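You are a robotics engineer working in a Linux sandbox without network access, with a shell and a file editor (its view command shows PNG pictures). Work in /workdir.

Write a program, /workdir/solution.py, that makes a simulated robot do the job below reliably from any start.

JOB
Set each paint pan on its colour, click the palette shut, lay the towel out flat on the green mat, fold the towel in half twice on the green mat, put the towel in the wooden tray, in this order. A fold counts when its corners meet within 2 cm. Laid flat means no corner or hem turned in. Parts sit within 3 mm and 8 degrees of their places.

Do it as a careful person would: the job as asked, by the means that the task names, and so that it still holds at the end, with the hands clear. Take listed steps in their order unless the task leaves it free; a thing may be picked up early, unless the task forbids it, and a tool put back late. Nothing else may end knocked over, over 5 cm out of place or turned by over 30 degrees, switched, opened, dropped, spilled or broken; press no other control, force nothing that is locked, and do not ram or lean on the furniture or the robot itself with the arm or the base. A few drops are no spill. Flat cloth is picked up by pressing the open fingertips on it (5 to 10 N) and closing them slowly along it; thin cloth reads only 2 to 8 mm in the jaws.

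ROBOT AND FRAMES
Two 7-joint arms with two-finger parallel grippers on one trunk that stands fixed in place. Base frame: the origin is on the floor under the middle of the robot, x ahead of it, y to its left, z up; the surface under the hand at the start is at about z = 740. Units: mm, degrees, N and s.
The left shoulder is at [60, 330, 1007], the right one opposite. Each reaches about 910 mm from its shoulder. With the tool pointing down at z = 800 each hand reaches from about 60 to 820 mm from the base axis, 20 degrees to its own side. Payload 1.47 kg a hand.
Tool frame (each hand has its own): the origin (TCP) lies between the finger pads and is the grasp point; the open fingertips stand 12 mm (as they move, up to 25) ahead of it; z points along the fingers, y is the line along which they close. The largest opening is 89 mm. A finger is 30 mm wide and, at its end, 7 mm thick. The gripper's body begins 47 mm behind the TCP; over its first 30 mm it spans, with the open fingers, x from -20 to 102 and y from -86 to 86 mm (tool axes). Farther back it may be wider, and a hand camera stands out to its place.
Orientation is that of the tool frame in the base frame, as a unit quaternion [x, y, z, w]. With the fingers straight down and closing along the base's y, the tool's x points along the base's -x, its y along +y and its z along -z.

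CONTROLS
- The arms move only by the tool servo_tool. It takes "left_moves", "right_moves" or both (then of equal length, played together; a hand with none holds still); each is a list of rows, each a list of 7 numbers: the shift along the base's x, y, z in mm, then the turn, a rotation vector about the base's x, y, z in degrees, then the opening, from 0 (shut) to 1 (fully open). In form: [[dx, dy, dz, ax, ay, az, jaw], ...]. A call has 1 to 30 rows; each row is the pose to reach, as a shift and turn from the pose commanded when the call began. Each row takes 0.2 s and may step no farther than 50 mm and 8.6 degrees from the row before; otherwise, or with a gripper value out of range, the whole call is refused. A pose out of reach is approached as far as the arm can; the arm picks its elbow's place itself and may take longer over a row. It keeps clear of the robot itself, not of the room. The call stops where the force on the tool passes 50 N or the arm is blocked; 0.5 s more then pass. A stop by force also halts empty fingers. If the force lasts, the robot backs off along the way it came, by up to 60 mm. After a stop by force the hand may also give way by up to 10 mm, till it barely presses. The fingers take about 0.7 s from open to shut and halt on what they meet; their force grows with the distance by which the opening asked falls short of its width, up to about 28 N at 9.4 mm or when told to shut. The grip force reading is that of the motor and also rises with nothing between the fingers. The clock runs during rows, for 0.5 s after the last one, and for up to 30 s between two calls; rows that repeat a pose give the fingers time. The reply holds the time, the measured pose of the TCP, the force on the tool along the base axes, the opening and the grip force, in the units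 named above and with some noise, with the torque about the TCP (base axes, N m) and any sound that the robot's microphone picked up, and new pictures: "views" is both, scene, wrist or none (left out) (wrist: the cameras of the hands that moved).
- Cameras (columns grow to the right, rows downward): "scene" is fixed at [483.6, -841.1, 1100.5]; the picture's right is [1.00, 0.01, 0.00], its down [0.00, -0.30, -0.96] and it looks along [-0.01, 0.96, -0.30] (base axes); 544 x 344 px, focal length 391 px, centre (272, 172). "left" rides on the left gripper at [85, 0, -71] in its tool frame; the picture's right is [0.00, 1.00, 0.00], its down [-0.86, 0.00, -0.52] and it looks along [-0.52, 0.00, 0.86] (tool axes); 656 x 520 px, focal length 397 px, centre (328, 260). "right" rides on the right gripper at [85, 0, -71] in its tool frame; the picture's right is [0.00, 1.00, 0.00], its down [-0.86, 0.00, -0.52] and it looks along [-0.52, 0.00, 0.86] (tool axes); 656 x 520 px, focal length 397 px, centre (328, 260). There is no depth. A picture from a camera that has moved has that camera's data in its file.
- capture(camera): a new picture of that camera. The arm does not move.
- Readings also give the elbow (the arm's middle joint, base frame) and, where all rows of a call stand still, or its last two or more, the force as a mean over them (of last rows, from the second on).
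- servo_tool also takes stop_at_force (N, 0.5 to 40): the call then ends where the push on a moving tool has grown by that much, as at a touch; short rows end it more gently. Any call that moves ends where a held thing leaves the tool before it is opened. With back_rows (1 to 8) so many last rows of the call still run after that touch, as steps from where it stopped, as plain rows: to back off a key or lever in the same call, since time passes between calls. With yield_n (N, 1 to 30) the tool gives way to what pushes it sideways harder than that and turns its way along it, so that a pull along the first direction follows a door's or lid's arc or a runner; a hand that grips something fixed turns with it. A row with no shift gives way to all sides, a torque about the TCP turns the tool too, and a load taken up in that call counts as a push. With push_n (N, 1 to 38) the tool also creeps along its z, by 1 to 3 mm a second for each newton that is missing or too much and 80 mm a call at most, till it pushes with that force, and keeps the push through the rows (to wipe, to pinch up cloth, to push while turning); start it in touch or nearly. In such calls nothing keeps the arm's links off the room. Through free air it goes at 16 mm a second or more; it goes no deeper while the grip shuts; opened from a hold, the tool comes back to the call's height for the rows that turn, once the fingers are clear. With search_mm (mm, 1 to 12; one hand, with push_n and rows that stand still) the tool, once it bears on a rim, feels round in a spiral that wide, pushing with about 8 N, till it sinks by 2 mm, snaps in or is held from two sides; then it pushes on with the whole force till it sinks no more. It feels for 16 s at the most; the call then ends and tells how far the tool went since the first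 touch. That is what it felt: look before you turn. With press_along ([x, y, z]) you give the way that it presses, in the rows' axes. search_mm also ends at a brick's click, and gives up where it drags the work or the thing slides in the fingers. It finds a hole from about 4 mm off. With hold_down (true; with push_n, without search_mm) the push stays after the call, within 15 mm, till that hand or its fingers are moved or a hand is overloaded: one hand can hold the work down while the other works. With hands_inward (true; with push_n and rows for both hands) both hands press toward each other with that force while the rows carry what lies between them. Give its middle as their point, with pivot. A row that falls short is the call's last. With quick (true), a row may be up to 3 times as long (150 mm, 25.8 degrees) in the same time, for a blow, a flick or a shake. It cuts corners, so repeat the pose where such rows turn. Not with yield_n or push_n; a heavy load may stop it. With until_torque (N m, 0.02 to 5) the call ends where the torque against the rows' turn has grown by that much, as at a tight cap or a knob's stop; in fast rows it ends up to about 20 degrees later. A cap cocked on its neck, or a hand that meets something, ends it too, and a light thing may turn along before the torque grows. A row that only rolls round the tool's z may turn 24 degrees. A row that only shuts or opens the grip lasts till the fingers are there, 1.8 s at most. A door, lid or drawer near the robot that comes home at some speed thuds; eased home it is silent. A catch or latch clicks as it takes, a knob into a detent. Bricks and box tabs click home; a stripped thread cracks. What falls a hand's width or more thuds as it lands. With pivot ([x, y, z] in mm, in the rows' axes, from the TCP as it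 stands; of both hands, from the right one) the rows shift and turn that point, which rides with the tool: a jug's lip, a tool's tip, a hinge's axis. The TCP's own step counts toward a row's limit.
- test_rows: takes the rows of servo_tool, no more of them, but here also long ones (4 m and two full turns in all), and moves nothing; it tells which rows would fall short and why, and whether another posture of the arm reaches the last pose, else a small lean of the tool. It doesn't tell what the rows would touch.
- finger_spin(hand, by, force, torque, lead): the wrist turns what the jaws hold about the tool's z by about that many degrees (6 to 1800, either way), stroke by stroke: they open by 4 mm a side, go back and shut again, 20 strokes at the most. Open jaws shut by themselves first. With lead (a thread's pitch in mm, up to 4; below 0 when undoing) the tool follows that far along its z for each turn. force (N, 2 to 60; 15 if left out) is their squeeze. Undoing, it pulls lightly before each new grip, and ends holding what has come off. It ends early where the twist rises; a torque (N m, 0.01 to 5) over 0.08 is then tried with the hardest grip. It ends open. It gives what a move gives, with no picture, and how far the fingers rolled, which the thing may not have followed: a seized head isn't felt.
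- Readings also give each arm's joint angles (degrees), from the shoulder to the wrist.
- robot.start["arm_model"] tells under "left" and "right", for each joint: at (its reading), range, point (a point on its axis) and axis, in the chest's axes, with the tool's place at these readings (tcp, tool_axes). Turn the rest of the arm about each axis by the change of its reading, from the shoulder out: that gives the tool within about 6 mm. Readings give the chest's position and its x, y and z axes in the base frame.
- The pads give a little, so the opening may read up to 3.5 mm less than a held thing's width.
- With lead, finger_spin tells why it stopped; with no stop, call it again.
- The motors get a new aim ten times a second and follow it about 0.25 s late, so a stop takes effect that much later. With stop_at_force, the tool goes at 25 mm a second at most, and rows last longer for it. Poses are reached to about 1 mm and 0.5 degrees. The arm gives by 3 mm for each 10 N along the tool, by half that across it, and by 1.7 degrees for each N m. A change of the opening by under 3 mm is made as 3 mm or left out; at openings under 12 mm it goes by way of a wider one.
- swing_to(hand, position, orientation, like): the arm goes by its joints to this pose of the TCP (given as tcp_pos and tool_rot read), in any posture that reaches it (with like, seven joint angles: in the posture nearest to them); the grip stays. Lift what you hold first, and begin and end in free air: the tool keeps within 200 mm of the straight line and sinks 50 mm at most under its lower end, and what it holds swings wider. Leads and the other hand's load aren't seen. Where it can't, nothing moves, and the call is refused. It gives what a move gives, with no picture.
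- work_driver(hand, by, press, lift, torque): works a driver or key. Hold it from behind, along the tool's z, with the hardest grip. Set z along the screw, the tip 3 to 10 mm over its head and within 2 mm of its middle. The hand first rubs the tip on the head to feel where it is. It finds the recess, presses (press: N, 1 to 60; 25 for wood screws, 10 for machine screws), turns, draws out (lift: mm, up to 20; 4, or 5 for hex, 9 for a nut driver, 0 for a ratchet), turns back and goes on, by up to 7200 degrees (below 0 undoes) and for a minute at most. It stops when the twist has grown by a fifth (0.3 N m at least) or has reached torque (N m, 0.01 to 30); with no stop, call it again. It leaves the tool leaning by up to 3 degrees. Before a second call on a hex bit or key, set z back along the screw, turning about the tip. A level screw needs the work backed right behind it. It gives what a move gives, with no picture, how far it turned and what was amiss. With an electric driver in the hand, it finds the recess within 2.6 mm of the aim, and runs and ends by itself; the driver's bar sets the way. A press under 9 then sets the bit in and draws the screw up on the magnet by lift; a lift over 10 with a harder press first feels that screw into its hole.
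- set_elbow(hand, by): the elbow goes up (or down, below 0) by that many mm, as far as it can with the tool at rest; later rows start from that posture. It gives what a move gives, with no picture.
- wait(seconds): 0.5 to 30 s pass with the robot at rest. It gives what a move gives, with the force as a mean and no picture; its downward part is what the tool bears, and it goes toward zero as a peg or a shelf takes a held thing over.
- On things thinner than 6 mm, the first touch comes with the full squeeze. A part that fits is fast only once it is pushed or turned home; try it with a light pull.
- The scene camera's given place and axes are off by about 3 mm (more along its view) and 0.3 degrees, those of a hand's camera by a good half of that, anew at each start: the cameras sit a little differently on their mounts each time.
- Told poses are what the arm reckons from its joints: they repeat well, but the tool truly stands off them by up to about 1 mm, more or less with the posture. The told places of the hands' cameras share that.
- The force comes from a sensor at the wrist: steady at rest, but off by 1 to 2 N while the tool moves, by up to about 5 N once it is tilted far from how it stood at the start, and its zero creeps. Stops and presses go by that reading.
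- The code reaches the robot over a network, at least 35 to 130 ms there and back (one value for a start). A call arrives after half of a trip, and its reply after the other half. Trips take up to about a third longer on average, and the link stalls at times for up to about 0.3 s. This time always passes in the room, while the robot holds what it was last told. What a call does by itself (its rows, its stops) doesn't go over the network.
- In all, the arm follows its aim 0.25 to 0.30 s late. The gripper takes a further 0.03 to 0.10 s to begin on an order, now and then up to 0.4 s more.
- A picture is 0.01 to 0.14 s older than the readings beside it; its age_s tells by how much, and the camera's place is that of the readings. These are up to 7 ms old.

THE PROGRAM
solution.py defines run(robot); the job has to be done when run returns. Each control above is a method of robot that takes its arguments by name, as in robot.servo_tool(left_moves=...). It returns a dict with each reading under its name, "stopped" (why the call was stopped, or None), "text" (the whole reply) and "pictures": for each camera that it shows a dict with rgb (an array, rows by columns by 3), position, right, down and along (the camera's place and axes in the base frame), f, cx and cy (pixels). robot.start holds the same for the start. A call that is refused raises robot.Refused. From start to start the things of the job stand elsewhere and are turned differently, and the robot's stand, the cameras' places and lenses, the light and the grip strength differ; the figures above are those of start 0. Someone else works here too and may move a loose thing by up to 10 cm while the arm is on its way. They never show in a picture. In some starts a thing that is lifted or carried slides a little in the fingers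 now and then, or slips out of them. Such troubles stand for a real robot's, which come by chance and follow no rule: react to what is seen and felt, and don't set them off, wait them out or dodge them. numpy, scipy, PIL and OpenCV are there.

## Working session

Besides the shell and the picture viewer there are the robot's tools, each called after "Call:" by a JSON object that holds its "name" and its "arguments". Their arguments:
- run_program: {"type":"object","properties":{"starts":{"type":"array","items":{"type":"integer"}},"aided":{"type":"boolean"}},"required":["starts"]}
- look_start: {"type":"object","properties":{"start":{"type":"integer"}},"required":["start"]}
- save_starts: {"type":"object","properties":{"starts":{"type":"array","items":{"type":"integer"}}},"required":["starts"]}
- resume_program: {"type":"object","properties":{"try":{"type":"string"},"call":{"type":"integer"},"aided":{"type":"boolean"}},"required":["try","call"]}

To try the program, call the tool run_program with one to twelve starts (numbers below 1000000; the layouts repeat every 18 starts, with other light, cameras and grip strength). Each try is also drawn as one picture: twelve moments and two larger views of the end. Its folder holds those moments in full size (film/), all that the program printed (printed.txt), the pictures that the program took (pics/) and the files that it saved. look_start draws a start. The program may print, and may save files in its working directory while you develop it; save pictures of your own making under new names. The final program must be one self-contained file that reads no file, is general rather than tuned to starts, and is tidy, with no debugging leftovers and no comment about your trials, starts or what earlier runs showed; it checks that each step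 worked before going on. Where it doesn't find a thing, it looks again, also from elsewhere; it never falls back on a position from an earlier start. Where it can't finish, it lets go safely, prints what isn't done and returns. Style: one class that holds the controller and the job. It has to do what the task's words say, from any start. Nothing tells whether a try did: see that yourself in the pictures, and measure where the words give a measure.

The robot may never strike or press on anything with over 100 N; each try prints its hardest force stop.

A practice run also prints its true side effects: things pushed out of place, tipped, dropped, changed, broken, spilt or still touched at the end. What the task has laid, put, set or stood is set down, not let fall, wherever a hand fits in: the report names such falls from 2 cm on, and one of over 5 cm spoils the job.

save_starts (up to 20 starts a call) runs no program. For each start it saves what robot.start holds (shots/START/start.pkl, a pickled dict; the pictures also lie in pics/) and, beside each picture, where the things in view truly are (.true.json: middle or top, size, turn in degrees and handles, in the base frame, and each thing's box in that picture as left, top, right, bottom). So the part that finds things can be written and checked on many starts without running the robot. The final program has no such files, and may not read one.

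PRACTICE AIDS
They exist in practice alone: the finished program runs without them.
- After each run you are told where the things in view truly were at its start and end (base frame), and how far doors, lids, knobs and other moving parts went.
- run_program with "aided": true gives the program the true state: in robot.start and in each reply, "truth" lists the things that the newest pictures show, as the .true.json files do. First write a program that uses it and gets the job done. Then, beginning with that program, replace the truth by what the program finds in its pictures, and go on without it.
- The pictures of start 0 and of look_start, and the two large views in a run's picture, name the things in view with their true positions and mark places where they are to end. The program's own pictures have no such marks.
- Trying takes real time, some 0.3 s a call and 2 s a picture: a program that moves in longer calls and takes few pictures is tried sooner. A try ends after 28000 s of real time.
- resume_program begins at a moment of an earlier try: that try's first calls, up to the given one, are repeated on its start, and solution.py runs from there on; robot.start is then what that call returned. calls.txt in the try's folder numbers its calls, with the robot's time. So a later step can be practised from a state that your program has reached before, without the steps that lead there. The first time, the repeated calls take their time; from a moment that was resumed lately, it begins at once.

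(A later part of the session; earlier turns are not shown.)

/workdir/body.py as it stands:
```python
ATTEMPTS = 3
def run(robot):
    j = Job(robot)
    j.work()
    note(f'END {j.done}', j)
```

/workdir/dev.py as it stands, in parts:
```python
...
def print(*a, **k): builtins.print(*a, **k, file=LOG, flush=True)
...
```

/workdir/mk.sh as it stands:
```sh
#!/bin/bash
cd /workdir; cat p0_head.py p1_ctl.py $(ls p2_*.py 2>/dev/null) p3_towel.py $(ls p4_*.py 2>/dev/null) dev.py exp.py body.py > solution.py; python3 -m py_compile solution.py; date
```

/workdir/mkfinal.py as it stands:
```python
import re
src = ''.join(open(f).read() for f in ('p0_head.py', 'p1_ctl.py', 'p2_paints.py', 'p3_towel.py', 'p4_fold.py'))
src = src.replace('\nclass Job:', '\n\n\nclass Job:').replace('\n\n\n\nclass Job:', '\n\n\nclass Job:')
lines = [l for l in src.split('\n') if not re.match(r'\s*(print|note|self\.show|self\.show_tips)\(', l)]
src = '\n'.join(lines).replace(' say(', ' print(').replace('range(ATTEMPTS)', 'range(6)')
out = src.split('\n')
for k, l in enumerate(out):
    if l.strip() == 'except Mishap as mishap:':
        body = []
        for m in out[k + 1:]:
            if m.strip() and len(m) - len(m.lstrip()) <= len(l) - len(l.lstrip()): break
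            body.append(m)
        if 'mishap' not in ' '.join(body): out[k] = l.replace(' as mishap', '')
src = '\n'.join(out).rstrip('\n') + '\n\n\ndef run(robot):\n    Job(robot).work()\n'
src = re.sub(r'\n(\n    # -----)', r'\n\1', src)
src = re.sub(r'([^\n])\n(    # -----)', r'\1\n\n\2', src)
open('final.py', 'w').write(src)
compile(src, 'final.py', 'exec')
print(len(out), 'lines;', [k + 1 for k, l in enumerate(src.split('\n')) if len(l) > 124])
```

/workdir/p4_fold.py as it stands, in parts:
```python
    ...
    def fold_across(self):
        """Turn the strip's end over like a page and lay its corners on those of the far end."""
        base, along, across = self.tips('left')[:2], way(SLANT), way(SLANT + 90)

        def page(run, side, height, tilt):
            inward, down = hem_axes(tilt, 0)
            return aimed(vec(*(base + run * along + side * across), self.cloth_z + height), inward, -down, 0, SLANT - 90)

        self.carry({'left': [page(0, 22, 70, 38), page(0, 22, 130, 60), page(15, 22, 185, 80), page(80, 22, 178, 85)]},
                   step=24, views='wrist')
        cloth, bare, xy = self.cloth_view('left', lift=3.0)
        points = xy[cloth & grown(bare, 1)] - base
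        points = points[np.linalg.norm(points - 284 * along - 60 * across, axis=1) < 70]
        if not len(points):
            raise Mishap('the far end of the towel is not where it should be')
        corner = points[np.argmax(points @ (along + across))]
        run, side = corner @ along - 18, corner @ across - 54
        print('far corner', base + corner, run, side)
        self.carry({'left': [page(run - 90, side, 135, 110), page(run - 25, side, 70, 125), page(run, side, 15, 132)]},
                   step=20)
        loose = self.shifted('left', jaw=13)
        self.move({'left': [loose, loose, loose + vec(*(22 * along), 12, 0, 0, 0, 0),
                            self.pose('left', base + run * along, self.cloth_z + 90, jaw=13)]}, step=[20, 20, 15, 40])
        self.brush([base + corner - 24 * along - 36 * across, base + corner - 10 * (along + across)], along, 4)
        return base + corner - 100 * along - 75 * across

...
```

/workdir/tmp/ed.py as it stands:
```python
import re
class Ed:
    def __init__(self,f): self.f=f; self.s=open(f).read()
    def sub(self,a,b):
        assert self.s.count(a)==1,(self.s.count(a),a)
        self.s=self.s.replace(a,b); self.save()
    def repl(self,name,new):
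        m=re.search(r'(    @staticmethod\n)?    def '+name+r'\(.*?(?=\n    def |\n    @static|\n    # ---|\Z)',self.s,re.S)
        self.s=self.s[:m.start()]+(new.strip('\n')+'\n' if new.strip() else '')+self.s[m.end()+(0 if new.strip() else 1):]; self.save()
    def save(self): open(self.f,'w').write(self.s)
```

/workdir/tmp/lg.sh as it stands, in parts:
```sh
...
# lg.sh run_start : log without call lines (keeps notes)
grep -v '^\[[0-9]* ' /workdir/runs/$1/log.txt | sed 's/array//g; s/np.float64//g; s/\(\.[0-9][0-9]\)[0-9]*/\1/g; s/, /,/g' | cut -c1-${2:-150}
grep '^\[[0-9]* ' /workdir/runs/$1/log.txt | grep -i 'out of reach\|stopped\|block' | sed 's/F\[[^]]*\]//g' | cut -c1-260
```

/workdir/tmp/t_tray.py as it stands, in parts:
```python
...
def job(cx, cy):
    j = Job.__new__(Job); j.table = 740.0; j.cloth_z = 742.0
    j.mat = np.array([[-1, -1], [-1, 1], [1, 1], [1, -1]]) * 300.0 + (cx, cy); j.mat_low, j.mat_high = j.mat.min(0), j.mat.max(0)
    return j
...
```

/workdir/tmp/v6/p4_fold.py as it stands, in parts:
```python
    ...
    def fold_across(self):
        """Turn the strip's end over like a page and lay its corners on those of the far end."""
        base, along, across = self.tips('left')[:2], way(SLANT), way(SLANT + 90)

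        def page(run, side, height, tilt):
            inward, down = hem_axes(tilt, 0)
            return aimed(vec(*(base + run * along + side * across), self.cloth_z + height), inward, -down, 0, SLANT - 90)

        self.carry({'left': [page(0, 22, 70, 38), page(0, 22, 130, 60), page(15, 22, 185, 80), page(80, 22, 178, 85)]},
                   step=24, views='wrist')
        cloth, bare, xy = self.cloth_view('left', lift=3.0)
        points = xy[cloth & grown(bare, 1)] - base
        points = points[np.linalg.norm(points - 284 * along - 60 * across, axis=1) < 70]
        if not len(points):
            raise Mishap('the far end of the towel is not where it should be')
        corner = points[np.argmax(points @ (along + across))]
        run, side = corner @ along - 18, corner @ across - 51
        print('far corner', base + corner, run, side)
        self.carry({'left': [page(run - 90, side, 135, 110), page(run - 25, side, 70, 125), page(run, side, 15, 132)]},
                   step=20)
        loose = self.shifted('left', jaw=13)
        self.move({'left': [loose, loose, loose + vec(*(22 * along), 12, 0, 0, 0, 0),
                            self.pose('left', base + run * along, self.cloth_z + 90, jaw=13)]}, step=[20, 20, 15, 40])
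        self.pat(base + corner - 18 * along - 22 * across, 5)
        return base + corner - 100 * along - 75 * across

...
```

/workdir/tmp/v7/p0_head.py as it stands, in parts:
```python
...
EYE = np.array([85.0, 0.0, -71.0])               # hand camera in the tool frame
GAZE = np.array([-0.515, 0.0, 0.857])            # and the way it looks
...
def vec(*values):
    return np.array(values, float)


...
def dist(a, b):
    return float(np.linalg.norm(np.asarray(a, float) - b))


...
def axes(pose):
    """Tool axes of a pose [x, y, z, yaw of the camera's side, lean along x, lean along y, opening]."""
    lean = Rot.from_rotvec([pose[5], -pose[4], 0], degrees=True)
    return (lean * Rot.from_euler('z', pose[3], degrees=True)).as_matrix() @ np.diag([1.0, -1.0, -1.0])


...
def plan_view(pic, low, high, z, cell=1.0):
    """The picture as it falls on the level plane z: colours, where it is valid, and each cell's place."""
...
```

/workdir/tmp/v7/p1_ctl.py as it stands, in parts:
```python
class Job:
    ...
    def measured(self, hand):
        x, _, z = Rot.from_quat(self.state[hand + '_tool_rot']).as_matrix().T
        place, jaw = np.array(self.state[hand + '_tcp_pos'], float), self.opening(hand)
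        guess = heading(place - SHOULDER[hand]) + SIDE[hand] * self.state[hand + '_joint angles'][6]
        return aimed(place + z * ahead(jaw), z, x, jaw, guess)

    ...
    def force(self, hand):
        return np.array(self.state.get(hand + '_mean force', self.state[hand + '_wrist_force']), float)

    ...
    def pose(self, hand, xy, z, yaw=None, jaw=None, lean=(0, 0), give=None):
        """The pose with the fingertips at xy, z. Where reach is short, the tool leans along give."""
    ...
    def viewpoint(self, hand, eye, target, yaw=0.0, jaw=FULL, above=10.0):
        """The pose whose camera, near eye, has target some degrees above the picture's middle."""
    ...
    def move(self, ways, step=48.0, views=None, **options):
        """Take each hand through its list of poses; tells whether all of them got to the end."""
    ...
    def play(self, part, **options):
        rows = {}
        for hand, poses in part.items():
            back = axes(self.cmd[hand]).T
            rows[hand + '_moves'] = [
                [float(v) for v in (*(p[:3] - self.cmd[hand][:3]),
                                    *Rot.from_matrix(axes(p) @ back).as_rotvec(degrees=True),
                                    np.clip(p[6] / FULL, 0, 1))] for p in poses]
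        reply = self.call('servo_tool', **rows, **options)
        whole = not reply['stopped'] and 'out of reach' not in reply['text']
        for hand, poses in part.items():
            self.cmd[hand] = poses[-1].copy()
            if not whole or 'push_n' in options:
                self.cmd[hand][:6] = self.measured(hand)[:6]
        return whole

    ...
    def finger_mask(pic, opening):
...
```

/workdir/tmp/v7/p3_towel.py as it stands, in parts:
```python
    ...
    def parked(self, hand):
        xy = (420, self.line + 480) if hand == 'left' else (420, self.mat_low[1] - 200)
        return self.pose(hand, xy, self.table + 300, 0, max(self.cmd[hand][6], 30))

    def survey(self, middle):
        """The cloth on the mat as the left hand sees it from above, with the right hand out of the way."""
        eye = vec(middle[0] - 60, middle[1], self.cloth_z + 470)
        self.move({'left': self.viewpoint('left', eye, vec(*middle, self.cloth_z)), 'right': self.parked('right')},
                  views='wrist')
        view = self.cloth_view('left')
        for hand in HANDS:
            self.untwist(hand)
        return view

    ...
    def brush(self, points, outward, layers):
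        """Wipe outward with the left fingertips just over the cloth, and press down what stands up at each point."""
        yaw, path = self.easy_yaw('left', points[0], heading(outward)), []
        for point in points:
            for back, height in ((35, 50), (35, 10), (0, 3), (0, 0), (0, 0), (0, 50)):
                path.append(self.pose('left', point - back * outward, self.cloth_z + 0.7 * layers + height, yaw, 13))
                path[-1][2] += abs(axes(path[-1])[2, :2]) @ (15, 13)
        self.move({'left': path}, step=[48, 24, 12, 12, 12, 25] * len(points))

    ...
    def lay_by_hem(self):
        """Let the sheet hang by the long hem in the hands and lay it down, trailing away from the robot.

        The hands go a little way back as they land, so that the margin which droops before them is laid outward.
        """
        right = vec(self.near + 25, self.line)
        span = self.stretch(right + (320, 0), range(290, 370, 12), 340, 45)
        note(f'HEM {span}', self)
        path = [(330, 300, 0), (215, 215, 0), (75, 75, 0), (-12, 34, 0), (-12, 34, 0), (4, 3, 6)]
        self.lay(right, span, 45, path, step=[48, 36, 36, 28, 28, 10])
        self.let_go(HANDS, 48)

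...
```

View /workdir/tmp/m.png

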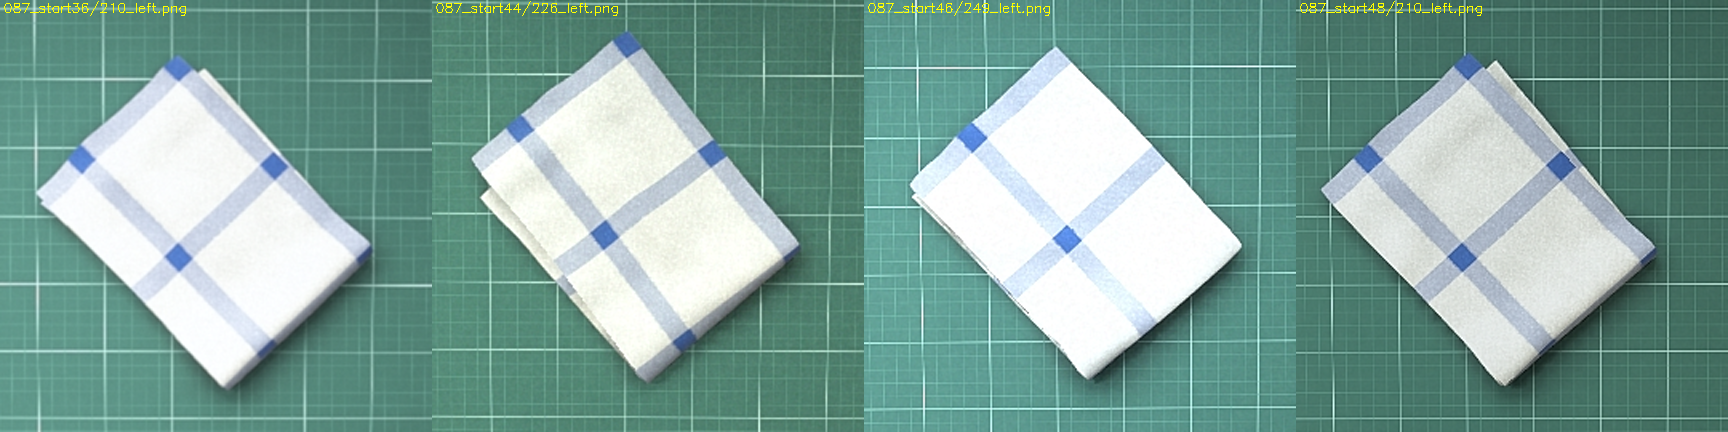

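```bash
cd /workdir && for r in 087_start36 087_start48 085_start23; do grep -B3 -A4 "NOTE.*CREASE" runs/$r/log.txt | grep "^\[" | sed 's/.*\] \(l .* \)\?r /r /' | cut -c1-200; echo; done; grep -n "" runs/087_start36/calls.txt | tail -8
```

```text
r 455.7 255.5 766.9 -46.2 3.2 3 49.2 F[-0.7,-3.5,17.7] g5 q[35,66,40,59,-43,63,120]
r 480.8 281.6 768.7 -46.3 5.8 6.6 8.1 F[-2.0,-2.3,11.2] g18 q[39,71,39,48,-43,62,117]
r 479.2 279.8 771.3 -46.1 5.3 6.1 6.7 F[0.1,0.6,0.4] g15 q[39,71,39,48,-42,62,116]
r 316.6 -154.3 811.1 0 0.2 22.6 6.3 F[0.0,0.5,-0.5] g13 q[-91,52,95,164,-60,34,60]
r 316.3 -248.9 769.9 0.1 -0.3 36 5.2 F[-4.8,-0.1,21.6] g27 q[-113,65,75,164,-60,40,25]
r 316.9 -295.4 853.4 0.2 0.2 35.6 16.3 F[-0.7,-0.3,-0.1] g0 q[-130,73,99,162,-41,60,19]
r 341.3 -155.7 1052.5 0.2 30.9 0.6 88.8 F[-0.5,0.5,-0.5] g0 q[-112,52,164,150,-41,66,67]

r 455.6 215.9 766.5 -48.3 3 2.7 48.3 F[-1.1,-4.5,17.2] g3 q[36,54,26,74,-28,53,117]
r 483.7 243.2 768.9 -48.6 3.3 3.2 6.4 F[-1.8,-2.3,11.5] g28 q[40,63,25,57,-27,59,113]
r 481.7 240.1 772.6 -48.4 2.9 2.6 5.3 F[0.6,0.6,0.5] g28 q[40,62,25,58,-26,60,113]
r 313.2 -199.4 812 0 0.3 22.3 5.3 F[0.6,0.8,0.0] g28 q[21,-21,-3,169,41,30,-17]
r 313.5 -295.1 769.6 0.2 -0.1 35.7 4.8 F[-5.2,2.4,19.7] g28 q[14,-4,-29,163,51,43,-60]
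r 313.6 -340.7 854.6 0.1 0.5 35.4 16.1 F[0.5,0.1,-0.1] g0 q[1,-23,-30,161,24,57,-41]
r 337.1 -199.8 1052.8 0.1 31.1 0.3 88.8 F[0.5,0.0,-0.4] g0 q[1,-65,25,156,16,56,12]

r 450.1 233.1 766.8 138.9 2.6 2.7 49.5 F[-1.2,-3.4,15.7] g5 q[40,56,24,69,-25,54,-71]
r 474.3 261.3 769.5 138.9 2.4 2.9 5.1 F[-2.8,-2.6,11.8] g28 q[44,66,23,49,-24,63,-74]
r 472.9 259.3 771.7 138.9 2.1 2.4 4.8 F[0.3,1.3,0.6] g27 q[44,66,23,49,-24,64,-74]
r 316.7 -156 808.1 179.9 0 39.5 4.5 F[-0.7,0.9,-1.3] g28 q[49,29,-56,153,-96,-64,-81]
r 317.2 -245.5 769.7 180.2 0 35 4.5 F[-1.9,2.4,16.1] g28 q[34,40,-56,150,-100,-68,-94]
r 317 -290.5 853.9 180 0.2 34.4 15.6 F[-1.0,1.5,-1.6] g0 q[42,30,-76,146,-120,-72,-82]
r 446.7 -151 1031.9 90 -0.6 -0.5 28.5 F[-0.5,0.0,-1.1] g0 q[70,43,-84,82,-136,-91,79]

174:174 373.5 s servo_tool
175:175 377.1 s servo_tool
176:176 378.1 s servo_tool
177:177 382.6 s servo_tool
178:178 385.1 s servo_tool
179:179 388.1 s servo_tool
180:180 390.7 s servo_tool
181:181 395.8 s swing_to
```

```bash
cd /workdir && grep "^\[" runs/087_start36/log.txt | sed -n '78,112p' | sed 's/ q\[[^]]*\]//g; s/real [0-9]*//' | cut -c1-215
```

```text
[74 servo t=124.4 +1.9 ] r 466.8 -37.1 799.7 90.6 0.2 -0.1 30 F[0.1,0.0,-0.2] g27
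[75 servo t=125.9 +1.5 ] r 464.4 -37.7 786.5 90.6 0.2 -0.1 30 F[0.2,0.2,0.1] g26
[76 servo t=127.6 +1.7 ] r 464.9 -37.3 777.6 90.6 0.2 -0.1 30 F[0.1,0.1,0.4] g27 stopped in row 4 (right hand): the force on the tool changed by as muc
[77 servo t=129.0 +1.4 ] r 464.9 -37.9 822.6 90.5 -0.1 -0.2 38.9 F[0.0,0.1,-0.5] g0
[78 servo t=130.0 +1.0 ] r 464.4 -37.6 882.3 90.6 0 -0.2 38.9 F[0.1,0.2,0.1] g0
[79 servo t=133.1 +3.1 ] r 420.3 -112.9 934.9 -0.1 30.9 0.5 88.4 F[-0.2,0.1,0.1] g0
[80 servo t=135.0 +1.9 ] r 522.9 -180.8 1035.2 0.1 30.7 0.7 88.4 F[-0.6,0.2,0.1] g0
[81 servo t=135.9 +0.9 ] r 522.6 -180.6 1035 -0 30.9 0.6 88.4 F[-0.5,0.3,0.0] g0
[82 servo t=137.5 +1.6 ] r 600.6 -261.3 824.1 2.1 -0 0.3 62.5 F[0.3,0.2,0.6] g0
[83 servo t=138.9 +1.4 ] r 598.4 -261.2 790.7 2.1 -0 0.3 59.2 F[-0.2,0.2,0.1] g0
[84 servo t=140.4 +1.5 ] r 598.6 -261.2 768.6 2.1 -0.1 0.3 59.2 F[0.1,0.2,0.2] g0
[85 servo t=141.9 +1.5 ] r 598.6 -261.1 770.2 1.8 -0 0.3 50 F[-0.1,0.2,0.7] g27
[86 servo t=142.9 +1.0 ] r 598.3 -261.3 801.6 1.8 -0 0.3 50 F[0.0,0.1,-0.6] g26
[87 servo t=146.0 +3.1 ] r 530.9 -99.5 802.8 89.4 -0.6 0.1 50 F[0.1,-0.3,-0.4] g27
[88 servo t=147.5 +1.5 ] r 399.5 -98.8 802.8 89.4 -0.3 0 50 F[0.2,0.1,-0.3] g27
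[89 servo t=149.8 +2.3 ] r 464 -96.4 791.7 89.8 -0.4 0.1 50 F[0.0,0.0,-0.3] g27
[90 servo t=151.7 +1.9 ] r 464.5 -95.9 776.5 89.8 -0.3 0 50 F[-0.1,0.2,1.4] g27
[91 servo t=153.1 +1.4 ] r 464 -96.1 821 89.8 -0.3 0 59.2 F[-0.2,-0.1,-0.2] g0 heard: snap
[92 servo t=154.7 +1.6 ] r 466.3 -112.4 801.4 89.7 -0.2 0 0 F[-0.1,0.1,-0.2] g20
[93 servo t=156.4 +1.7 ] r 466.5 -112.2 790.1 89.7 -0.2 0 0 F[-0.2,0.1,0.6] g21 stopped in row 6 (right hand): the force on the tool changed by as muc
[94 servo t=158.4 +2.0 ] r 468.3 -111.2 789.4 89.8 0.2 -0 0 F[-7.0,-3.8,22.0] g21
[95 servo t=159.2 +0.8 ] r 466.4 -112.7 806.6 89.8 -0.1 0.1 0 F[-0.1,0.0,0.3] g21
[96 servo t=160.3 +1.1 ] r 465.9 -112.1 865.5 89.8 -0.2 0 0 F[-0.1,0.0,-0.3] g21
[97 servo t=163.3 +3.0 ] r 606.6 -91.4 1051.8 -0.2 30.9 0.5 88.8 F[-0.5,0.3,0.1] g0
[98 servo t=165.0 +1.7 ] r 666.1 -10.7 852.1 -10.7 -0.1 0.6 46.2 F[-0.2,0.4,0.3] g0
[99 servo t=167.0 +2.0 ] r 668.4 -10 765 -10.8 0.5 0.2 47.7 F[-3.2,-1.7,13.6] g3
[100 servo t=169.2 +2.2 ] r 668.8 -11.1 766.5 -10.6 0.9 0.6 2.2 F[0.7,-1.4,9.7] g27
[101 servo t=170.2 +1.0 ] r 665.3 -10.6 789.2 -10.6 0.2 0.7 2.2 F[-0.1,-0.2,0.7] g27
[102 servo t=173.8 +3.6 ] l 458.6 590.1 1015 89.7 0.1 -0.2 88.8 F[0.8,0.0,0.6] g0 r 651 36.5 942.8 -10.5 4.3 2.8 2.2 F[-0.1,0.3,-0.2] g26
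[103 servo t=177.2 +3.4 ] r 485.8 295.8 1108.7 56.3 35.8 54.1 2.2 F[-1.0,-0.1,-0.4] g27
[104 servo t=180.7 +3.5 ] l 453.9 481.5 877.9 110.9 14.4 -37.2 88.8 F[1.3,0.1,0.4] g0 r 485.5 296.1 1199 56.2 35.9 54.1 2.2 F[-1.0,-0.3,-0.6] g27
[105 servo t=181.9 +1.2 ] l 454 481.5 877.8 110.9 14.4 -37.2 88.8 F[1.2,0.3,0.4] g0 r 485.6 296.1 1199 56.2 35.9 54.1 2.2 F[-1.0,-0.2,-0.7] g27
[106 servo t=183.6 +1.7 ] l 345.2 415.7 877 130.7 26.2 -30.1 88.8 F[0.7,-0.1,0.4] g0 r 485.4 296.1 1199 56.3 35.8 54.1 2.2 F[-0.8,-0.1,-0.6] g27
[107 servo t=185.3 +1.7 ] l 454 481.3 876.8 110.7 14.3 -37.3 88.8 F[1.7,0.5,0.1] g0 r 485.5 296.6 1171.5 56.2 35.9 54.1 2.2 F[-0.9,-0.3,-0.7] g27
[108 servo t=188.2 +2.9 ] l 448 307.2 880.9 121 43.8 -72.9 79.9 F[1.1,0.5,0.9] g0 r 485.5 296 1272.7 56.2 35.9 54.1 2.2 F[-0.9,-0.2,-0.6] g27
```

```bash
cd /workdir && python3 - <<'E'
import sys; sys.path.insert(0,'tmp')
from ed import Ed
e=Ed('p1_ctl.py')
e.sub("""            self.cmd[hand] = poses[-1].copy()
            if not whole or 'push_n' in options:
                self.cmd[hand][:6] = self.measured(hand)[:6]
""","""            self.cmd[hand], stands = poses[-1].copy(), self.measured(hand)
            adrift = dist(stands[:3], poses[-1][:3]) > 4 and np.linalg.norm(self.force(hand)) < 4
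            print('ADRIFT' * bool(adrift), (stands - poses[-1])[:3].round(1)) if dist(stands[:3], poses[-1][:3]) > 2.5 and whole and np.linalg.norm(self.force(hand)) < 4 else 0
            if adrift or not whole:
                self.cmd[hand][:6] = stands[:6]
""")
e=Ed('p4_fold.py')
e.sub("corner @ across - 54","corner @ across - 51")
e=Ed('p3_towel.py')
e.sub("""            for back, height in ((35, 50), (35, 10), (0, 3), (0, 0), (0, 0), (0, 50)):
                path.append(self.pose('left', point - back * outward, self.cloth_z + 0.7 * layers + height, yaw, 13))
""","""            for back, height in ((30, 50), (30, 15), (0, 7), (0, 7), (0, -2), (0, -2), (0, 15), (0, 50)):
                path.append(self.pose('left', point - back * outward, self.cloth_z + 1.5 * layers + height, yaw, 13))
""")
e.sub("step=[48, 24, 12, 12, 12, 25] * len(points)","step=[48, 36, 16, 16, 5, 5, 17, 36] * len(points)")
E
f=""; for r in runs/087_*; do n=$(grep "NOTE.*sides" $r/log.txt | head -2 | awk '{print $2}'); for k in $n; do f="$f $(ls $r/v*_$k.png $r/v*_$((k-1)).png 2>/dev/null | tail -1)"; done; done; python3 tmp/mo.py tmp/m.png 4 0.62 $f
```

```text
(no output)
```

View /workdir/tmp/m.png

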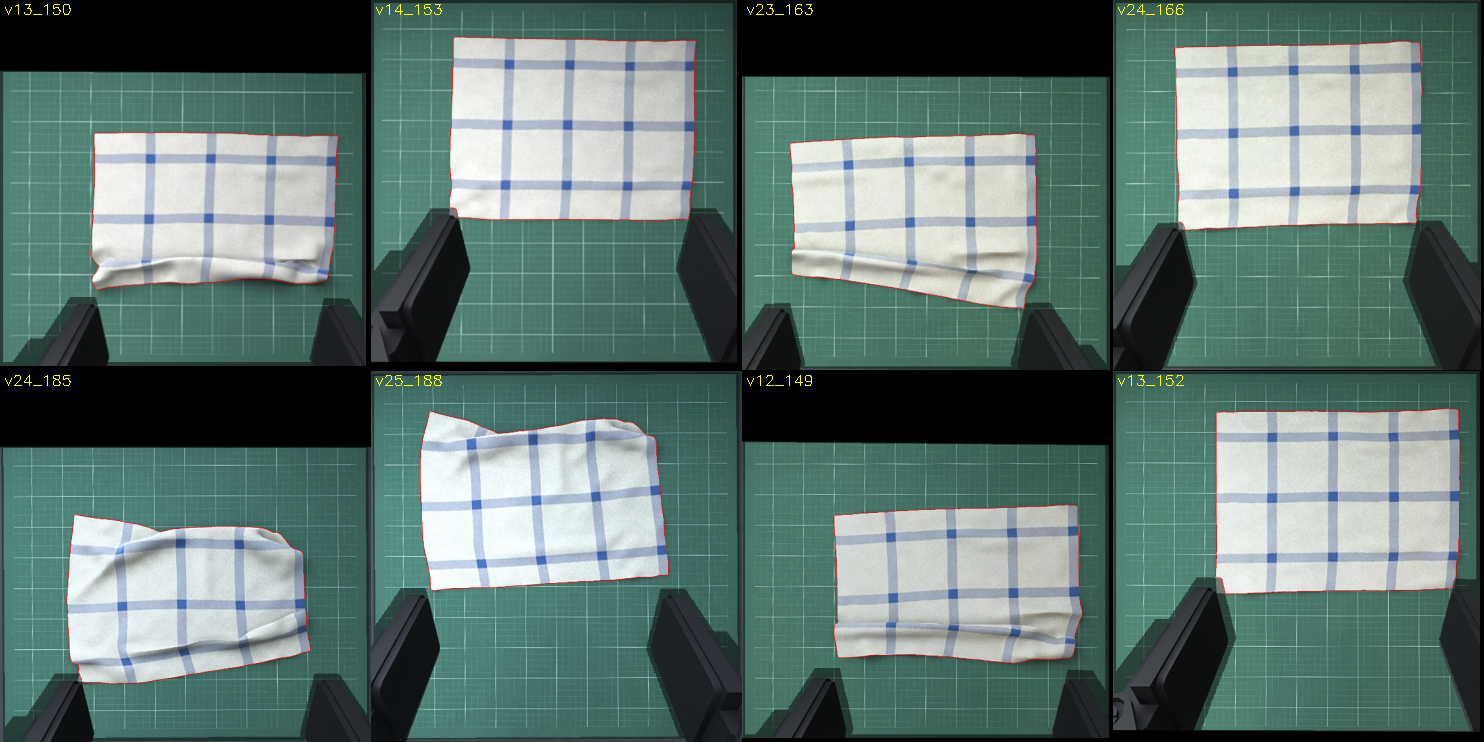

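```bash
cd /workdir && python3 mkfinal.py && cat > tmp/t_view.py <<'E'
import sys; sys.path.insert(0,'/workdir/tmp')
from t_tray import *
j=job(490,305)
def cam(pose):
    R=axes(pose); p=dict(position=pose[:3]+R@EYE,right=R@vec(0,1,0),along=R@GAZE,down=R@np.cross(GAZE,[0,1,0]),f=397.,cx=328.,cy=260.,rgb=np.zeros((520,656,3),np.uint8))
    p['clear']=Job.finger_mask(p,88.8); return p
for back,h,above in ((60,470,10),(60,470,15),(90,470,14),(100,500,12),(120,480,13)):
    out=[]
    for m in ((440,160),(440,390),(520,250),(590,160),(590,260),(590,390),(620,200)):
        pose=j.viewpoint('left',vec(m[0]-back,m[1],742+h),vec(*m,742),above=above); p=cam(pose)
        rgb,seen,xy=plan_view(p,vec(*m)-330,vec(*m)+330,744,2.0)
        r=np.maximum(abs(xy[...,0]-m[0])-148,abs(xy[...,1]-m[1])-198)
        out.append('%d(%d,%d)'%(r[~seen].min(),p['position'][0]-m[0],p['position'][2]-742))
    print(back,h,above,*out)
E
python3 tmp/t_view.py
```

```text
1483 lines; [382, 383, 906, 1001, 1098, 1173, 1182]
60 470 10 4(-60,470) 4(-60,470) 4(-60,470) 4(-60,470) 4(-60,470) 4(-60,470) 4(-60,470)
60 470 15 16(-60,470) 16(-60,470) 16(-60,470) 16(-60,470) 16(-60,470) 16(-60,470) 16(-60,470)
90 470 14 32(-90,470) 32(-90,470) 32(-90,470) 32(-90,470) 32(-90,470) 32(-90,470) 32(-90,470)
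100 500 12 32(-100,500) 32(-100,500) 32(-100,500) 32(-100,500) 32(-100,500) 32(-100,500) 32(-100,500)
120 480 13 34(-120,480) 34(-120,480) 34(-120,480) 34(-120,480) 34(-120,480) 34(-120,480) 34(-120,480)
```

```bash
cd /workdir && sed -i 's/for back,h,above in .*/for back,h,above in ((75,490,13),(80,490,13),(80,500,13),(80,500,14),(70,510,13)):/' tmp/t_view.py && python3 tmp/t_view.py | cut -c1-90; python3 - <<'E'
import sys; sys.path.insert(0,'tmp')
from ed import Ed
e=Ed('p3_towel.py')
e.sub("""        eye = vec(middle[0] - 60, middle[1], self.cloth_z + 470)
        self.move({'left': self.viewpoint('left', eye, vec(*middle, self.cloth_z)), 'right': self.parked('right')},
                  views='wrist')
""","""        eye = vec(middle[0] - 80, middle[1], self.cloth_z + 490)
        self.move({'left': self.viewpoint('left', eye, vec(*middle, self.cloth_z), above=13),
                   'right': self.parked('right')}, views='wrist')
""")
e.sub("(-12, 34, 0), (-12, 34, 0), (4, 3, 6)]","(-12, 30, 0), (-12, 30, 0), (-1, 2, 6)]")
E
./mk.sh; mkdir -p tmp/v8; cp p?_*.py tmp/v8/
```

```text
75 490 13 38(-75,490) 38(-75,490) 38(-75,490) 38(-75,490) 38(-75,490) 38(-75,490) 38(-75,4
80 490 13 38(-80,490) 38(-80,490) 38(-80,490) 38(-80,490) 38(-80,490) 38(-80,490) 38(-80,4
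80 500 13 40(-80,500) 40(-80,500) 40(-80,500) 40(-80,500) 40(-80,500) 40(-80,500) 40(-80,5
80 500 14 40(-80,500) 40(-80,500) 40(-80,500) 40(-80,500) 40(-80,500) 40(-80,500) 40(-80,5
70 510 13 44(-70,510) 44(-70,510) 44(-70,510) 44(-70,510) 44(-70,510) 44(-70,510) 44(-70,5
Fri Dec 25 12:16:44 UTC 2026
```

Call:
{"name": "run_program", "arguments": {"starts": [45,47,49,51], "aided": true}}

```text
start 45: the program ran to its end; ended at 718 s after 328 calls; force stops 0; side effects: none; picture: runs/088_start45/film.png
truly, at the start (base frame, mm): pocket palette middle [465.0, -210.0, 745.0], turned -90.0 degrees; paint pan middle [532.0, -112.0, 747.0], turned -57.0 degrees; paint pan middle [636.0, -240.0, 747.0], turned -93.0 degrees; paint pan middle [441.0, -409.0, 747.0], turned 96.0 degrees; paint pan middle [547.0, -268.0, 747.0], turned 108.0 degrees; paint pan middle [701.0, -304.0, 747.0], turned 119.0 degrees; paint pan middle [537.0, -196.0, 747.0], turned 89.0 degrees; paint pan middle [612.0, -152.0, 747.0], turned -101.0 degrees; palette lid middle [535.0, -360.0, 750.0], turned 0.0 degrees; towel middle [780.0, -256.0, 757.0], its own corners [[777.0, -229.0, 743.0], [839.0, -364.0, 746.0], [762.0, -291.0, 763.0], [701.0, -154.0, 742.0]], 26% lying open; green mat top [490.0, 205.0, 742.0], turned 90.0 degrees; cloth tray top [318.0, -250.0, 745.0], turned -90.0 degrees; wooden tray middle [318.0, -250.0, 752.0], turned -90.0 degrees
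truly, at the end (base frame, mm): pocket palette middle [467.0, -212.0, 745.0], turned -90.0 degrees; palette lid middle [467.0, -212.0, 755.0], turned 90.0 degrees; towel middle [568.0, 227.0, 744.0], its own corners [[654.0, 31.0, 751.0], [721.0, 408.0, 745.0], [429.0, 419.0, 743.0], [426.0, 29.0, 747.0]], 90% lying open; green mat top [490.0, 205.0, 742.0], turned 90.0 degrees; cloth tray top [318.0, -250.0, 745.0], turned -90.0 degrees; wooden tray middle [318.0, -250.0, 752.0], turned -90.0 degrees; folded t-shirt middle [509.0, 662.0, 771.0], turned -89.0 degrees; fabric stamp middle [242.0, 565.0, 766.0], turned -76.0 degrees; stamp holder middle [325.0, 665.0, 750.0], turned -90.0 degrees; folded t-shirt middle [518.0, 667.0, 750.0], turned -91.0 degrees; fabric stamp middle [242.0, 630.0, 766.0], turned -83.0 degrees; fabric stamp middle [242.0, 695.0, 766.0], turned -87.0 degrees
148 TIP [576. 267. 768.] L 428 tw 0 [208, 167, 187, 293, 107, 384]
150 BITE left 2.2 [208, 167, 187, 293, 107, 384]
157 TRI right top right [(219, 1, 96, 351), (193, -6, 98, 261)] [249, 272, 362, 307, 101, 456]
166 TIP [451.  73. 765.] L 465 tw 0 [189, 291, 366, 194, 131, 478]
168 BITE right 2.2 [189, 291, 366, 194, 131, 478]
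177 TRI right top right [(204, 10, 96, 370), (175, -1, 98, 257)] [297, 265, 379, 355, 125, 475]
185 MISHAP the towel slipped out [296, 264, 383, 321, 120, 477]
203 TIP [559. 138. 766.] L 371 tw 0 [193, 176, 203, 159, 114, 335]
205 BITE right 1.1 [193, 176, 203, 159, 114, 335]
210 TRI left top left [(160, -2, 97, 266)] [278, 235, 246, 201, 91, 396]
218 TIP [490. 202. 772.] L 466 tw 0 [290, 127, 199, 374, 131, 481]
220 BITE left 1.4 [290, 127, 199, 374, 131, 481]
227 TRI left top left [(211, -12, 102, 379)] [279, 292, 198, 385, 208, 471]
238 HEM 324.02 [277, 293, 194, 385, 211, 465]
241 sides [364. 296. 360. 287.] 23 [212, 268, 370, 377, 420, 466]
244 sides [384. 288. 381. 302.] 25 [218, 290, 384, 384, 449, 468]
247 sides [379. 295. 394. 299.] 23 [247, 293, 394, 385, 483, 464]
250 sides [373. 295. 394. 300.] 11 [266, 293, 389, 388, 486, 471]
253 sides [379. 297. 395. 300.] 10 [269, 295, 392, 391, 489, 475]
255 sides [393. 294. 392. 301.] 17 [267, 295, 392, 394, 489, 476]
257 sides [392. 294. 392. 301.] 17 [267, 295, 392, 394, 489, 476]
259 sides [391. 294. 392. 301.] 17 [267, 295, 392, 394, 489, 476]
259 MISHAP the towel does not come to lie flat [267, 295, 392, 394, 489, 476]
272 TIP [496.  56. 774.] L 421 tw 0 [156, 242, 292, 175, 134, 395]
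274 BITE right 1.4 [156, 242, 292, 175, 134, 395]
280 TRI left top left [(221, -8, 97, 367), (135, 26, 121, 203)] [219, 284, 333, 380, 163, 466]
288 TIP [452. 162. 760.] L 468 tw 0 [274, 107, 209, 394, 124, 481]
290 BITE left 1.4 [274, 107, 209, 394, 124, 481]
299 TRI left top left [(203, -11, 100, 365), (137, 20, 123, 218)] [230, 293, 347, 376, 148, 482]
311 HEM 334.265 [231, 294, 317, 375, 146, 477]
315 sides [379. 230. 398. 259.] 31 [202, 237, 382, 348, 399, 450]
318 sides [398. 210. 406. 298.] 41 [225, 291, 382, 389, 446, 478]
321 sides [403. 224. 401. 293.] 36 [234, 292, 383, 388, 452, 480]
324 sides [402. 202. 409. 298.] 46 [228, 292, 383, 390, 449, 480]
324 MISHAP the towel does not come to lie flat [228, 292, 383, 390, 449, 480]
Stopped: the towel does not come to lie flat. Not done: lay the towel out flat; fold it twice; put it in the tray.
328 END 2 [228, 292, 383, 390, 449, 480]

start 47: the program ran to its end; ended at 380 s after 179 calls; force stops 0; side effects: none; picture: runs/088_start47/film.png
truly, at the start (base frame, mm): pocket palette middle [465.0, -210.0, 745.0], turned -90.0 degrees; paint pan middle [527.0, -108.0, 747.0], turned -81.0 degrees; paint pan middle [526.0, -166.0, 747.0], turned -105.0 degrees; paint pan middle [534.0, -267.0, 747.0], turned -88.0 degrees; paint pan middle [456.0, -342.0, 747.0], turned -176.0 degrees; paint pan middle [591.0, -148.0, 747.0], turned -103.0 degrees; paint pan middle [613.0, -202.0, 747.0], turned -90.0 degrees; paint pan middle [532.0, -215.0, 747.0], turned -140.0 degrees; palette lid middle [604.0, -334.0, 750.0], turned 9.0 degrees; towel middle [776.0, -204.0, 758.0], its own corners [[776.0, -160.0, 747.0], [831.0, -310.0, 741.0], [779.0, -235.0, 769.0], [701.0, -89.0, 743.0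]], 25% lying open; green mat top [490.0, 205.0, 742.0], turned 90.0 degrees; cloth tray top [318.0, -250.0, 745.0], turned -90.0 degrees; wooden tray middle [318.0, -250.0, 752.0], turned -90.0 degrees
truly, at the end (base frame, mm): pocket palette middle [467.0, -208.0, 745.0], turned -90.0 degrees; palette lid middle [467.0, -208.0, 756.0], turned 90.0 degrees; towel middle [319.0, -249.0, 749.0], its own corners [[257.0, -150.0, 750.0], [254.0, -151.0, 748.0], [254.0, -151.0, 746.0], [251.0, -152.0, 750.0]], 26% lying open; green mat top [490.0, 205.0, 742.0], turned 90.0 degrees; cloth tray top [318.0, -250.0, 745.0], turned -90.0 degrees; wooden tray middle [318.0, -250.0, 752.0], turned -90.0 degrees; folded t-shirt middle [509.0, 662.0, 771.0], turned -89.0 degrees; fabric stamp middle [242.0, 565.0, 766.0], turned -76.0 degrees; stamp holder middle [325.0, 665.0, 750.0], turned -90.0 degrees; folded t-shirt middle [518.0, 667.0, 750.0], turned -91.0 degrees; fabric stamp middle [242.0, 630.0, 766.0], turned -83.0 degrees; fabric stamp middle [242.0, 695.0, 766.0], turned -87.0 degrees; fabric stamp middle [242.0, 760.0, 766.0], turned -99.0 degrees
108 TIP [459. 219. 767.] L 426 tw 0 [205, 154, 203, 320, 124, 401]
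110 BITE left 2.1 [205, 154, 203, 320, 124, 401]
117 TRI right top right [(186, 11, 99, 344), (125, -30, 133, 205)] [198, 211, 318, 256, 109, 405]
125 TIP [396. 125. 768.] L 467 tw 0 [141, 235, 379, 263, 171, 469]
127 BITE right 2.1 [141, 235, 379, 263, 171, 469]
136 TRI right top right [(196, 11, 96, 367)] [297, 216, 374, 346, 159, 477]
149 HEM 345.935 [296, 217, 380, 318, 166, 479]
152 sides [392. 284. 397. 225.] 19 [271, 223, 382, 395, 461, 458]
155 sides [392. 291. 397. 294.] 7 [291, 294, 386, 393, 480, 494]
155 FLAT [291, 294, 386, 393, 480, 494]
171 FOLDED [7, 2, 4, 7, 6, 5]
175 CREASE 5.3 20.8 [7, 2, 4, 7, 6, 5]
179 END 4 [6, 2, 4, 5, 5, 4]

start 49: the program ran to its end; ended at 951 s after 578 calls; force stops 0; side effects: none; picture: runs/088_start49/film.png
truly, at the start (base frame, mm): pocket palette middle [465.0, -110.0, 745.0], turned -90.0 degrees; paint pan middle [530.0, -30.0, 747.0], turned -96.0 degrees; paint pan middle [603.0, -103.0, 747.0], turned 164.0 degrees; paint pan middle [526.0, -153.0, 747.0], turned 85.0 degrees; paint pan middle [582.0, -8.0, 747.0], turned 73.0 degrees; paint pan middle [521.0, -69.0, 747.0], turned -98.0 degrees; paint pan middle [608.0, -315.0, 747.0], turned 97.0 degrees; paint pan middle [604.0, -187.0, 747.0], turned 117.0 degrees; palette lid middle [535.0, -260.0, 750.0], turned 0.0 degrees; towel middle [775.0, -70.0, 762.0], its own corners [[762.0, -50.0, 741.0], [829.0, -160.0, 741.0], [794.0, -102.0, 799.0], [695.0, 64.0, 743.0]], 25% lying open; green mat top [490.0, 305.0, 742.0], turned 90.0 degrees; cloth tray top [318.0, -150.0, 745.0], turned -90.0 degrees; wooden tray middle [318.0, -150.0, 752.0], turned -90.0 degrees
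truly, at the end (base frame, mm): pocket palette middle [469.0, -112.0, 745.0], turned -90.0 degrees; paint pan middle [468.0, -112.0, 752.0], turned -90.0 degrees; paint pan middle [603.0, -103.0, 747.0], turned 164.0 degrees; paint pan middle [608.0, -321.0, 747.0], turned 97.0 degrees; paint pan middle [469.0, -134.0, 752.0], turned 91.0 degrees; paint pan middle [468.0, -65.0, 752.0], turned -90.0 degrees; paint pan middle [468.0, -43.0, 752.0], turned 91.0 degrees; paint pan middle [468.0, -89.0, 752.0], turned 90.0 degrees; palette lid middle [535.0, -260.0, 750.0], turned 0.0 degrees; towel middle [775.0, -70.0, 762.0], its own corners [[762.0, -50.0, 741.0], [829.0, -160.0, 741.0], [794.0, -102.0, 799.0], [695.0, 64.0, 743.0]], 25% lying open; green mat top [490.0, 305.0, 742.0], turned 90.0 degrees; cloth tray top [318.0, -150.0, 745.0], turned -90.0 degrees; wooden tray middle [318.0, -150.0, 752.0], turned -90.0 degrees; folded t-shirt middle [509.0, 762.0, 771.0], turned -89.0 degrees; fabric stamp middle [242.0, 665.0, 766.0], turned -76.0 degrees; stamp holder middle [325.0, 765.0, 750.0], turned -90.0 degrees
Stopped: not every pan is in its well. Not done: set each pan on its colour; click the palette shut; lay the towel out flat; fold it twice; put it in the tray.
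578 END 0 [132, 89, 129, 201, 84, 261]

start 51: the program ran to its end; ended at 391 s after 193 calls; force stops 0; side effects: none; picture: runs/088_start51/film.png
truly, at the start (base frame, mm): pocket palette middle [459.0, -96.0, 745.0], turned -90.0 degrees; paint pan middle [527.0, -61.0, 747.0], turned -96.0 degrees; paint pan middle [472.0, -323.0, 747.0], turned 3.0 degrees; paint pan middle [534.0, -123.0, 747.0], turned -74.0 degrees; paint pan middle [517.0, -188.0, 747.0], turned 36.0 degrees; paint pan middle [591.0, -64.0, 747.0], turned -81.0 degrees; paint pan middle [612.0, -146.0, 747.0], turned -89.0 degrees; paint pan middle [697.0, -201.0, 747.0], turned 93.0 degrees; palette lid middle [535.0, -260.0, 750.0], turned 0.0 degrees; towel middle [760.0, -79.0, 755.0], its own corners [[764.0, -64.0, 744.0], [825.0, -172.0, 741.0], [771.0, -47.0, 776.0], [678.0, 53.0, 743.0]], 26% lying open; green mat top [490.0, 305.0, 742.0], turned 90.0 degrees; cloth tray top [318.0, -150.0, 745.0], turned -90.0 degrees; wooden tray middle [318.0, -150.0, 752.0], turned -90.0 degrees
truly, at the end (base frame, mm): pocket palette middle [460.0, -95.0, 745.0], turned -90.0 degrees; palette lid middle [460.0, -94.0, 756.0], turned 90.0 degrees; towel middle [316.0, -145.0, 748.0], its own corners [[250.0, -48.0, 752.0], [246.0, -50.0, 746.0], [247.0, -52.0, 748.0], [252.0, -45.0, 751.0]], 27% lying open; green mat top [490.0, 305.0, 742.0], turned 90.0 degrees; cloth tray top [317.0, -150.0, 745.0], turned -90.0 degrees; wooden tray middle [317.0, -150.0, 752.0], turned -90.0 degrees; folded t-shirt middle [509.0, 762.0, 771.0], turned -89.0 degrees; fabric stamp middle [242.0, 665.0, 766.0], turned -76.0 degrees; stamp holder middle [325.0,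 765.0, 750.0], turned -90.0 degrees; folded t-shirt middle [518.0, 767.0, 750.0], turned -91.0 degrees
101 TIP [573. 279. 773.] L 419 tw 0 [206, 116, 223, 337, 132, 414]
103 BITE left 1.7 [206, 116, 223, 337, 132, 414]
110 TRI right top left [(204, -7, 95, 260)] [204, 271, 239, 316, 155, 430]
128 TIP [385. 178. 774.] L 434 tw 0 [186, 291, 361, 239, 76, 476]
130 BITE right 0.0 [186, 291, 361, 239, 76, 476]
140 TIP [427. 231. 768.] L 451 tw 40 [187, 292, 360, 218, 77, 477]
142 BITE right 1.7 [187, 292, 360, 218, 77, 477]
150 TRI left top left [(217, -19, 96, 404)] [162, 293, 350, 391, 232, 483]
162 HEM 362 [162, 293, 350, 391, 232, 483]
166 sides [382. 220. 397. 257.] 9 [157, 245, 395, 369, 456, 400]
169 sides [398. 293. 395. 299.] 8 [294, 292, 390, 386, 483, 490]
169 FLAT [294, 292, 390, 386, 483, 490]
185 FOLDED [5, 5, 7, 14, 10, 10]
189 CREASE 5.1 24.6 [5, 5, 7, 14, 10, 10]
193 END 4 [4, 3, 7, 9, 6, 9]
```

```bash
cd /workdir && grep -v '^\[[0-9]* ' runs/088_start49/log.txt | grep -v "TOWEL\|^well [0-4]\|^palette" | sed 's/array//g; s/np.float64//g; s/, /,/g; s/  */ /g' | cut -c1-170 | awk '/^seat/{printf "%s ", $NF; s=1; next} {if(s) print ""; s=0; print}' | sed -n '1,60p'; grep -c ADRIFT runs/088_*/log.txt;  grep -h "ADRIFT\|^ \[" runs/088_start47/log.txt runs/088_start45/log.txt | head -30
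```

```text
sunk {'left': 0.0,'right': (6.0)}
marks [[77.0,77.0,76.0],[53.0,52.0,51.0],[75.0,120.0,75.0],[65.0,94.0,149.0],[111.0,81.0,137.0],[174.0,73.0,65.0],[215.0,129.0,64.0]] [235. 231. 220.]
[-0.3 -0.3 -0.2 -0.4 -0.5 -0.3 -0.4] 7
[-0.3 -0.3 -0.2 -0.4 -0.5 -0.3 -0.4] 7
[-0.3 -0.3 -0.2 -0.4 -0.5 -0.3 -0.4] 7
[-0.3 -0.3 -0.2 -0.4 -0.5 -0.3 -0.4] 7
[-0.3 -0.3 -0.2 -0.4 -0.5 -0.3 -0.4] 7
[-0.4 -0.4 -0.4 -0.3 -0.6 -0.5 0.7] 6
[-0.3 -0.3 -0.2 -0.4 -0.5 -0.3 -0.4] 7
near 0 [ 525.7 -153. 84.8] 0.65 [46. 44. 45.]
held [ 464.4 -202.1 90.4] 0.69 palette [ 464.9 -133.7 90.1] 0.62 [ 0.5 -0.1 0.1 0. 0. ] [ 0.9 -0. 0.2 0. 0. ]
0.1 
[-0.3 -0.2 -0.4 -0.4 -0.3 -0.4] 7
[-0.3 -0.2 -0.4 -0.4 -0.3 -0.4] 7
near 1 [ 463.4 -207.9 91.5] 0.36 [39. 38. 37.]
held [ 465.6 -156.7 91.7] 0.59 palette [ 464.9 -110.2 90.4] 0.73 [-5.7 -0.1 0.1 0. 0. ] [-4.1 -0.3 1.4 0. 0. ]
9.6 9.4 9.8 9.6 9.5 9.7 9.7 9.7 9.5 9.7 9.6 9.6 9.9 
MISHAP it does not go in
[-0.3 -0.3 -0.2 -0.4 -0.4 -0.3 -0.4] 7
[-0.3 -0.3 -0.2 -0.4 -0.4 -0.3 -0.4] 7
[-0.3 -0.3 -0.2 -0.4 -0.4 -0.3 -0.4] 7
[-0.3 -0.3 -0.2 -0.4 -0.4 -0.3 -0.4] 7
[-0.3 -0.3 -0.2 -0.4 -0.4 -0.3 -0.4] 7
[-0.4 -0.4 3. -0.4 -0.6 -0.6 0.6] 7
[-0.3 -0.3 -0.2 -0.4 -0.4 -0.3 -0.4] 7
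near 0 [ 525.6 -159.6 84.4] 0.65 [41. 40. 41.]
held [ 466.3 -178.6 90.8] 0.69 palette [ 466.6 -109.7 90.9] 0.73 [ 0.7 -0.4 -0.1 0. 0. ] [1.3 0. 0. 0. 0. ]
6.3 0.1 
near 1 [ 518.3 -163.2 79.3] 0.04 [111. 111. 112.]
MISHAP the pan is not where it was seen
[-0.6 -0.4 -0.4 -0.5 -0.5 0.6] 6
near 1 [ 468.2 -178.4 91.2] 0.65 [48. 47. 47.]
held [ 467.1 -157.4 90.5] 0.6 palette [ 467.1 -109.9 91. ] 0.76 [-5. -0.2 -0.2 0. 0. ] [-5. 0.2 -0.4 0. 0. ]
-0.5 
near 2 [581.2 -9.1 73. ] 0.61 [ 82. 145. 85.]
held [ 465.9 -132.7 91.9] 0.58 palette [ 466.5 -110.1 90.8] 0.75 [-5.4 -0.3 -0.3 0. 0. ] [-4.1 0.2 0.4 0. 0. ]
4.4 4.6 -0.5 
near 3 [529.7 -29.8 84.6] 0.59 [ 66. 113. 190.]
held [ 466.5 -108.6 91.5] 0.56 palette [ 467.1 -110.3 90.9] 0.71 [-5.3 0.3 -0.2 0. 0. ] [-3.6 -0. 0.4 0. 0. ]
7.0 6.1 7.1 6.9 6.4 1.2 
near 4 [ 603.3 -186.8 117.3] 0.6 [ 94. 63. 123.]
held [467.2 -87.8 91. ] 0.56 palette [ 466.4 -111.7 90.5] 0.68 [-5.9 0.4 -0.2 0. 0. ] [-5.9 0.3 -0.3 0. 0. ]
-1.0 
near 5 [520.9 -68.3 82. ] 0.62 [204. 69. 58.]
held [465.9 -65.6 89.6] 0.58 palette [ 466.8 -111.3 90.5] 0.69 [-6.1 -0.3 0.1 0. 0. ] [-6.2 -0.2 -0.4 0. 0. ]
-0.4 
near 6 [ 608.5 -314.9 97.1] 0.65 [181. 99. 35.]
held [465.4 -42.3 90.9] 0.54 palette [ 466.9 -111.2 90.5] 0.66 [-5.4 -0.3 -0. 0. 0. ] [-4.6 -0.1 0.1 0. 0. ]
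0.1 
[3. 3. 3. 3. 3. 1.9 0.8] 1
[3. 3. 3. 3. 3. 1.9 0.8] 1
[3. 3. 3. 3. 3. 1.9 0.8] 1
[3. 3. 3. 3. 3. 1.9 0.8] 1
[3. 3. 3. 3. 3. 1.9 0.8] 1
[-0.5 -0.5 -0.7 -0.6 -0.6 -0.6 -0.5] 7
[3. 3. 3. 3. 3. 1.9 0.8] 1
near 0 [ 467.8 -158.2 91.1] 0.63 [46. 45. 45.]
held [ 467.3 -182.7 90.9] 0.67 palette [ 467.4 -112.7 90.7] 0.53 [ 0. 0.3 -0.1 0. 0. ] [-0.1 -0.1 0.2 0. 0. ]
-1.2 
[3. 3. 3. 3. 1.9 0.9] 1
runs/088_start45/log.txt:3
runs/088_start47/log.txt:1
runs/088_start49/log.txt:0
runs/088_start51/log.txt:1
ADRIFT [ -0.7  -0.4 -11.8]
 [ 125.26358638   97.53838525]]
ADRIFT [ -0.5  -0.1 -13. ]
ADRIFT [1.2 1.5 3.8]
ADRIFT [-1.5 -1.3 -3.7]
 [1.8 0.3 2.7]
```

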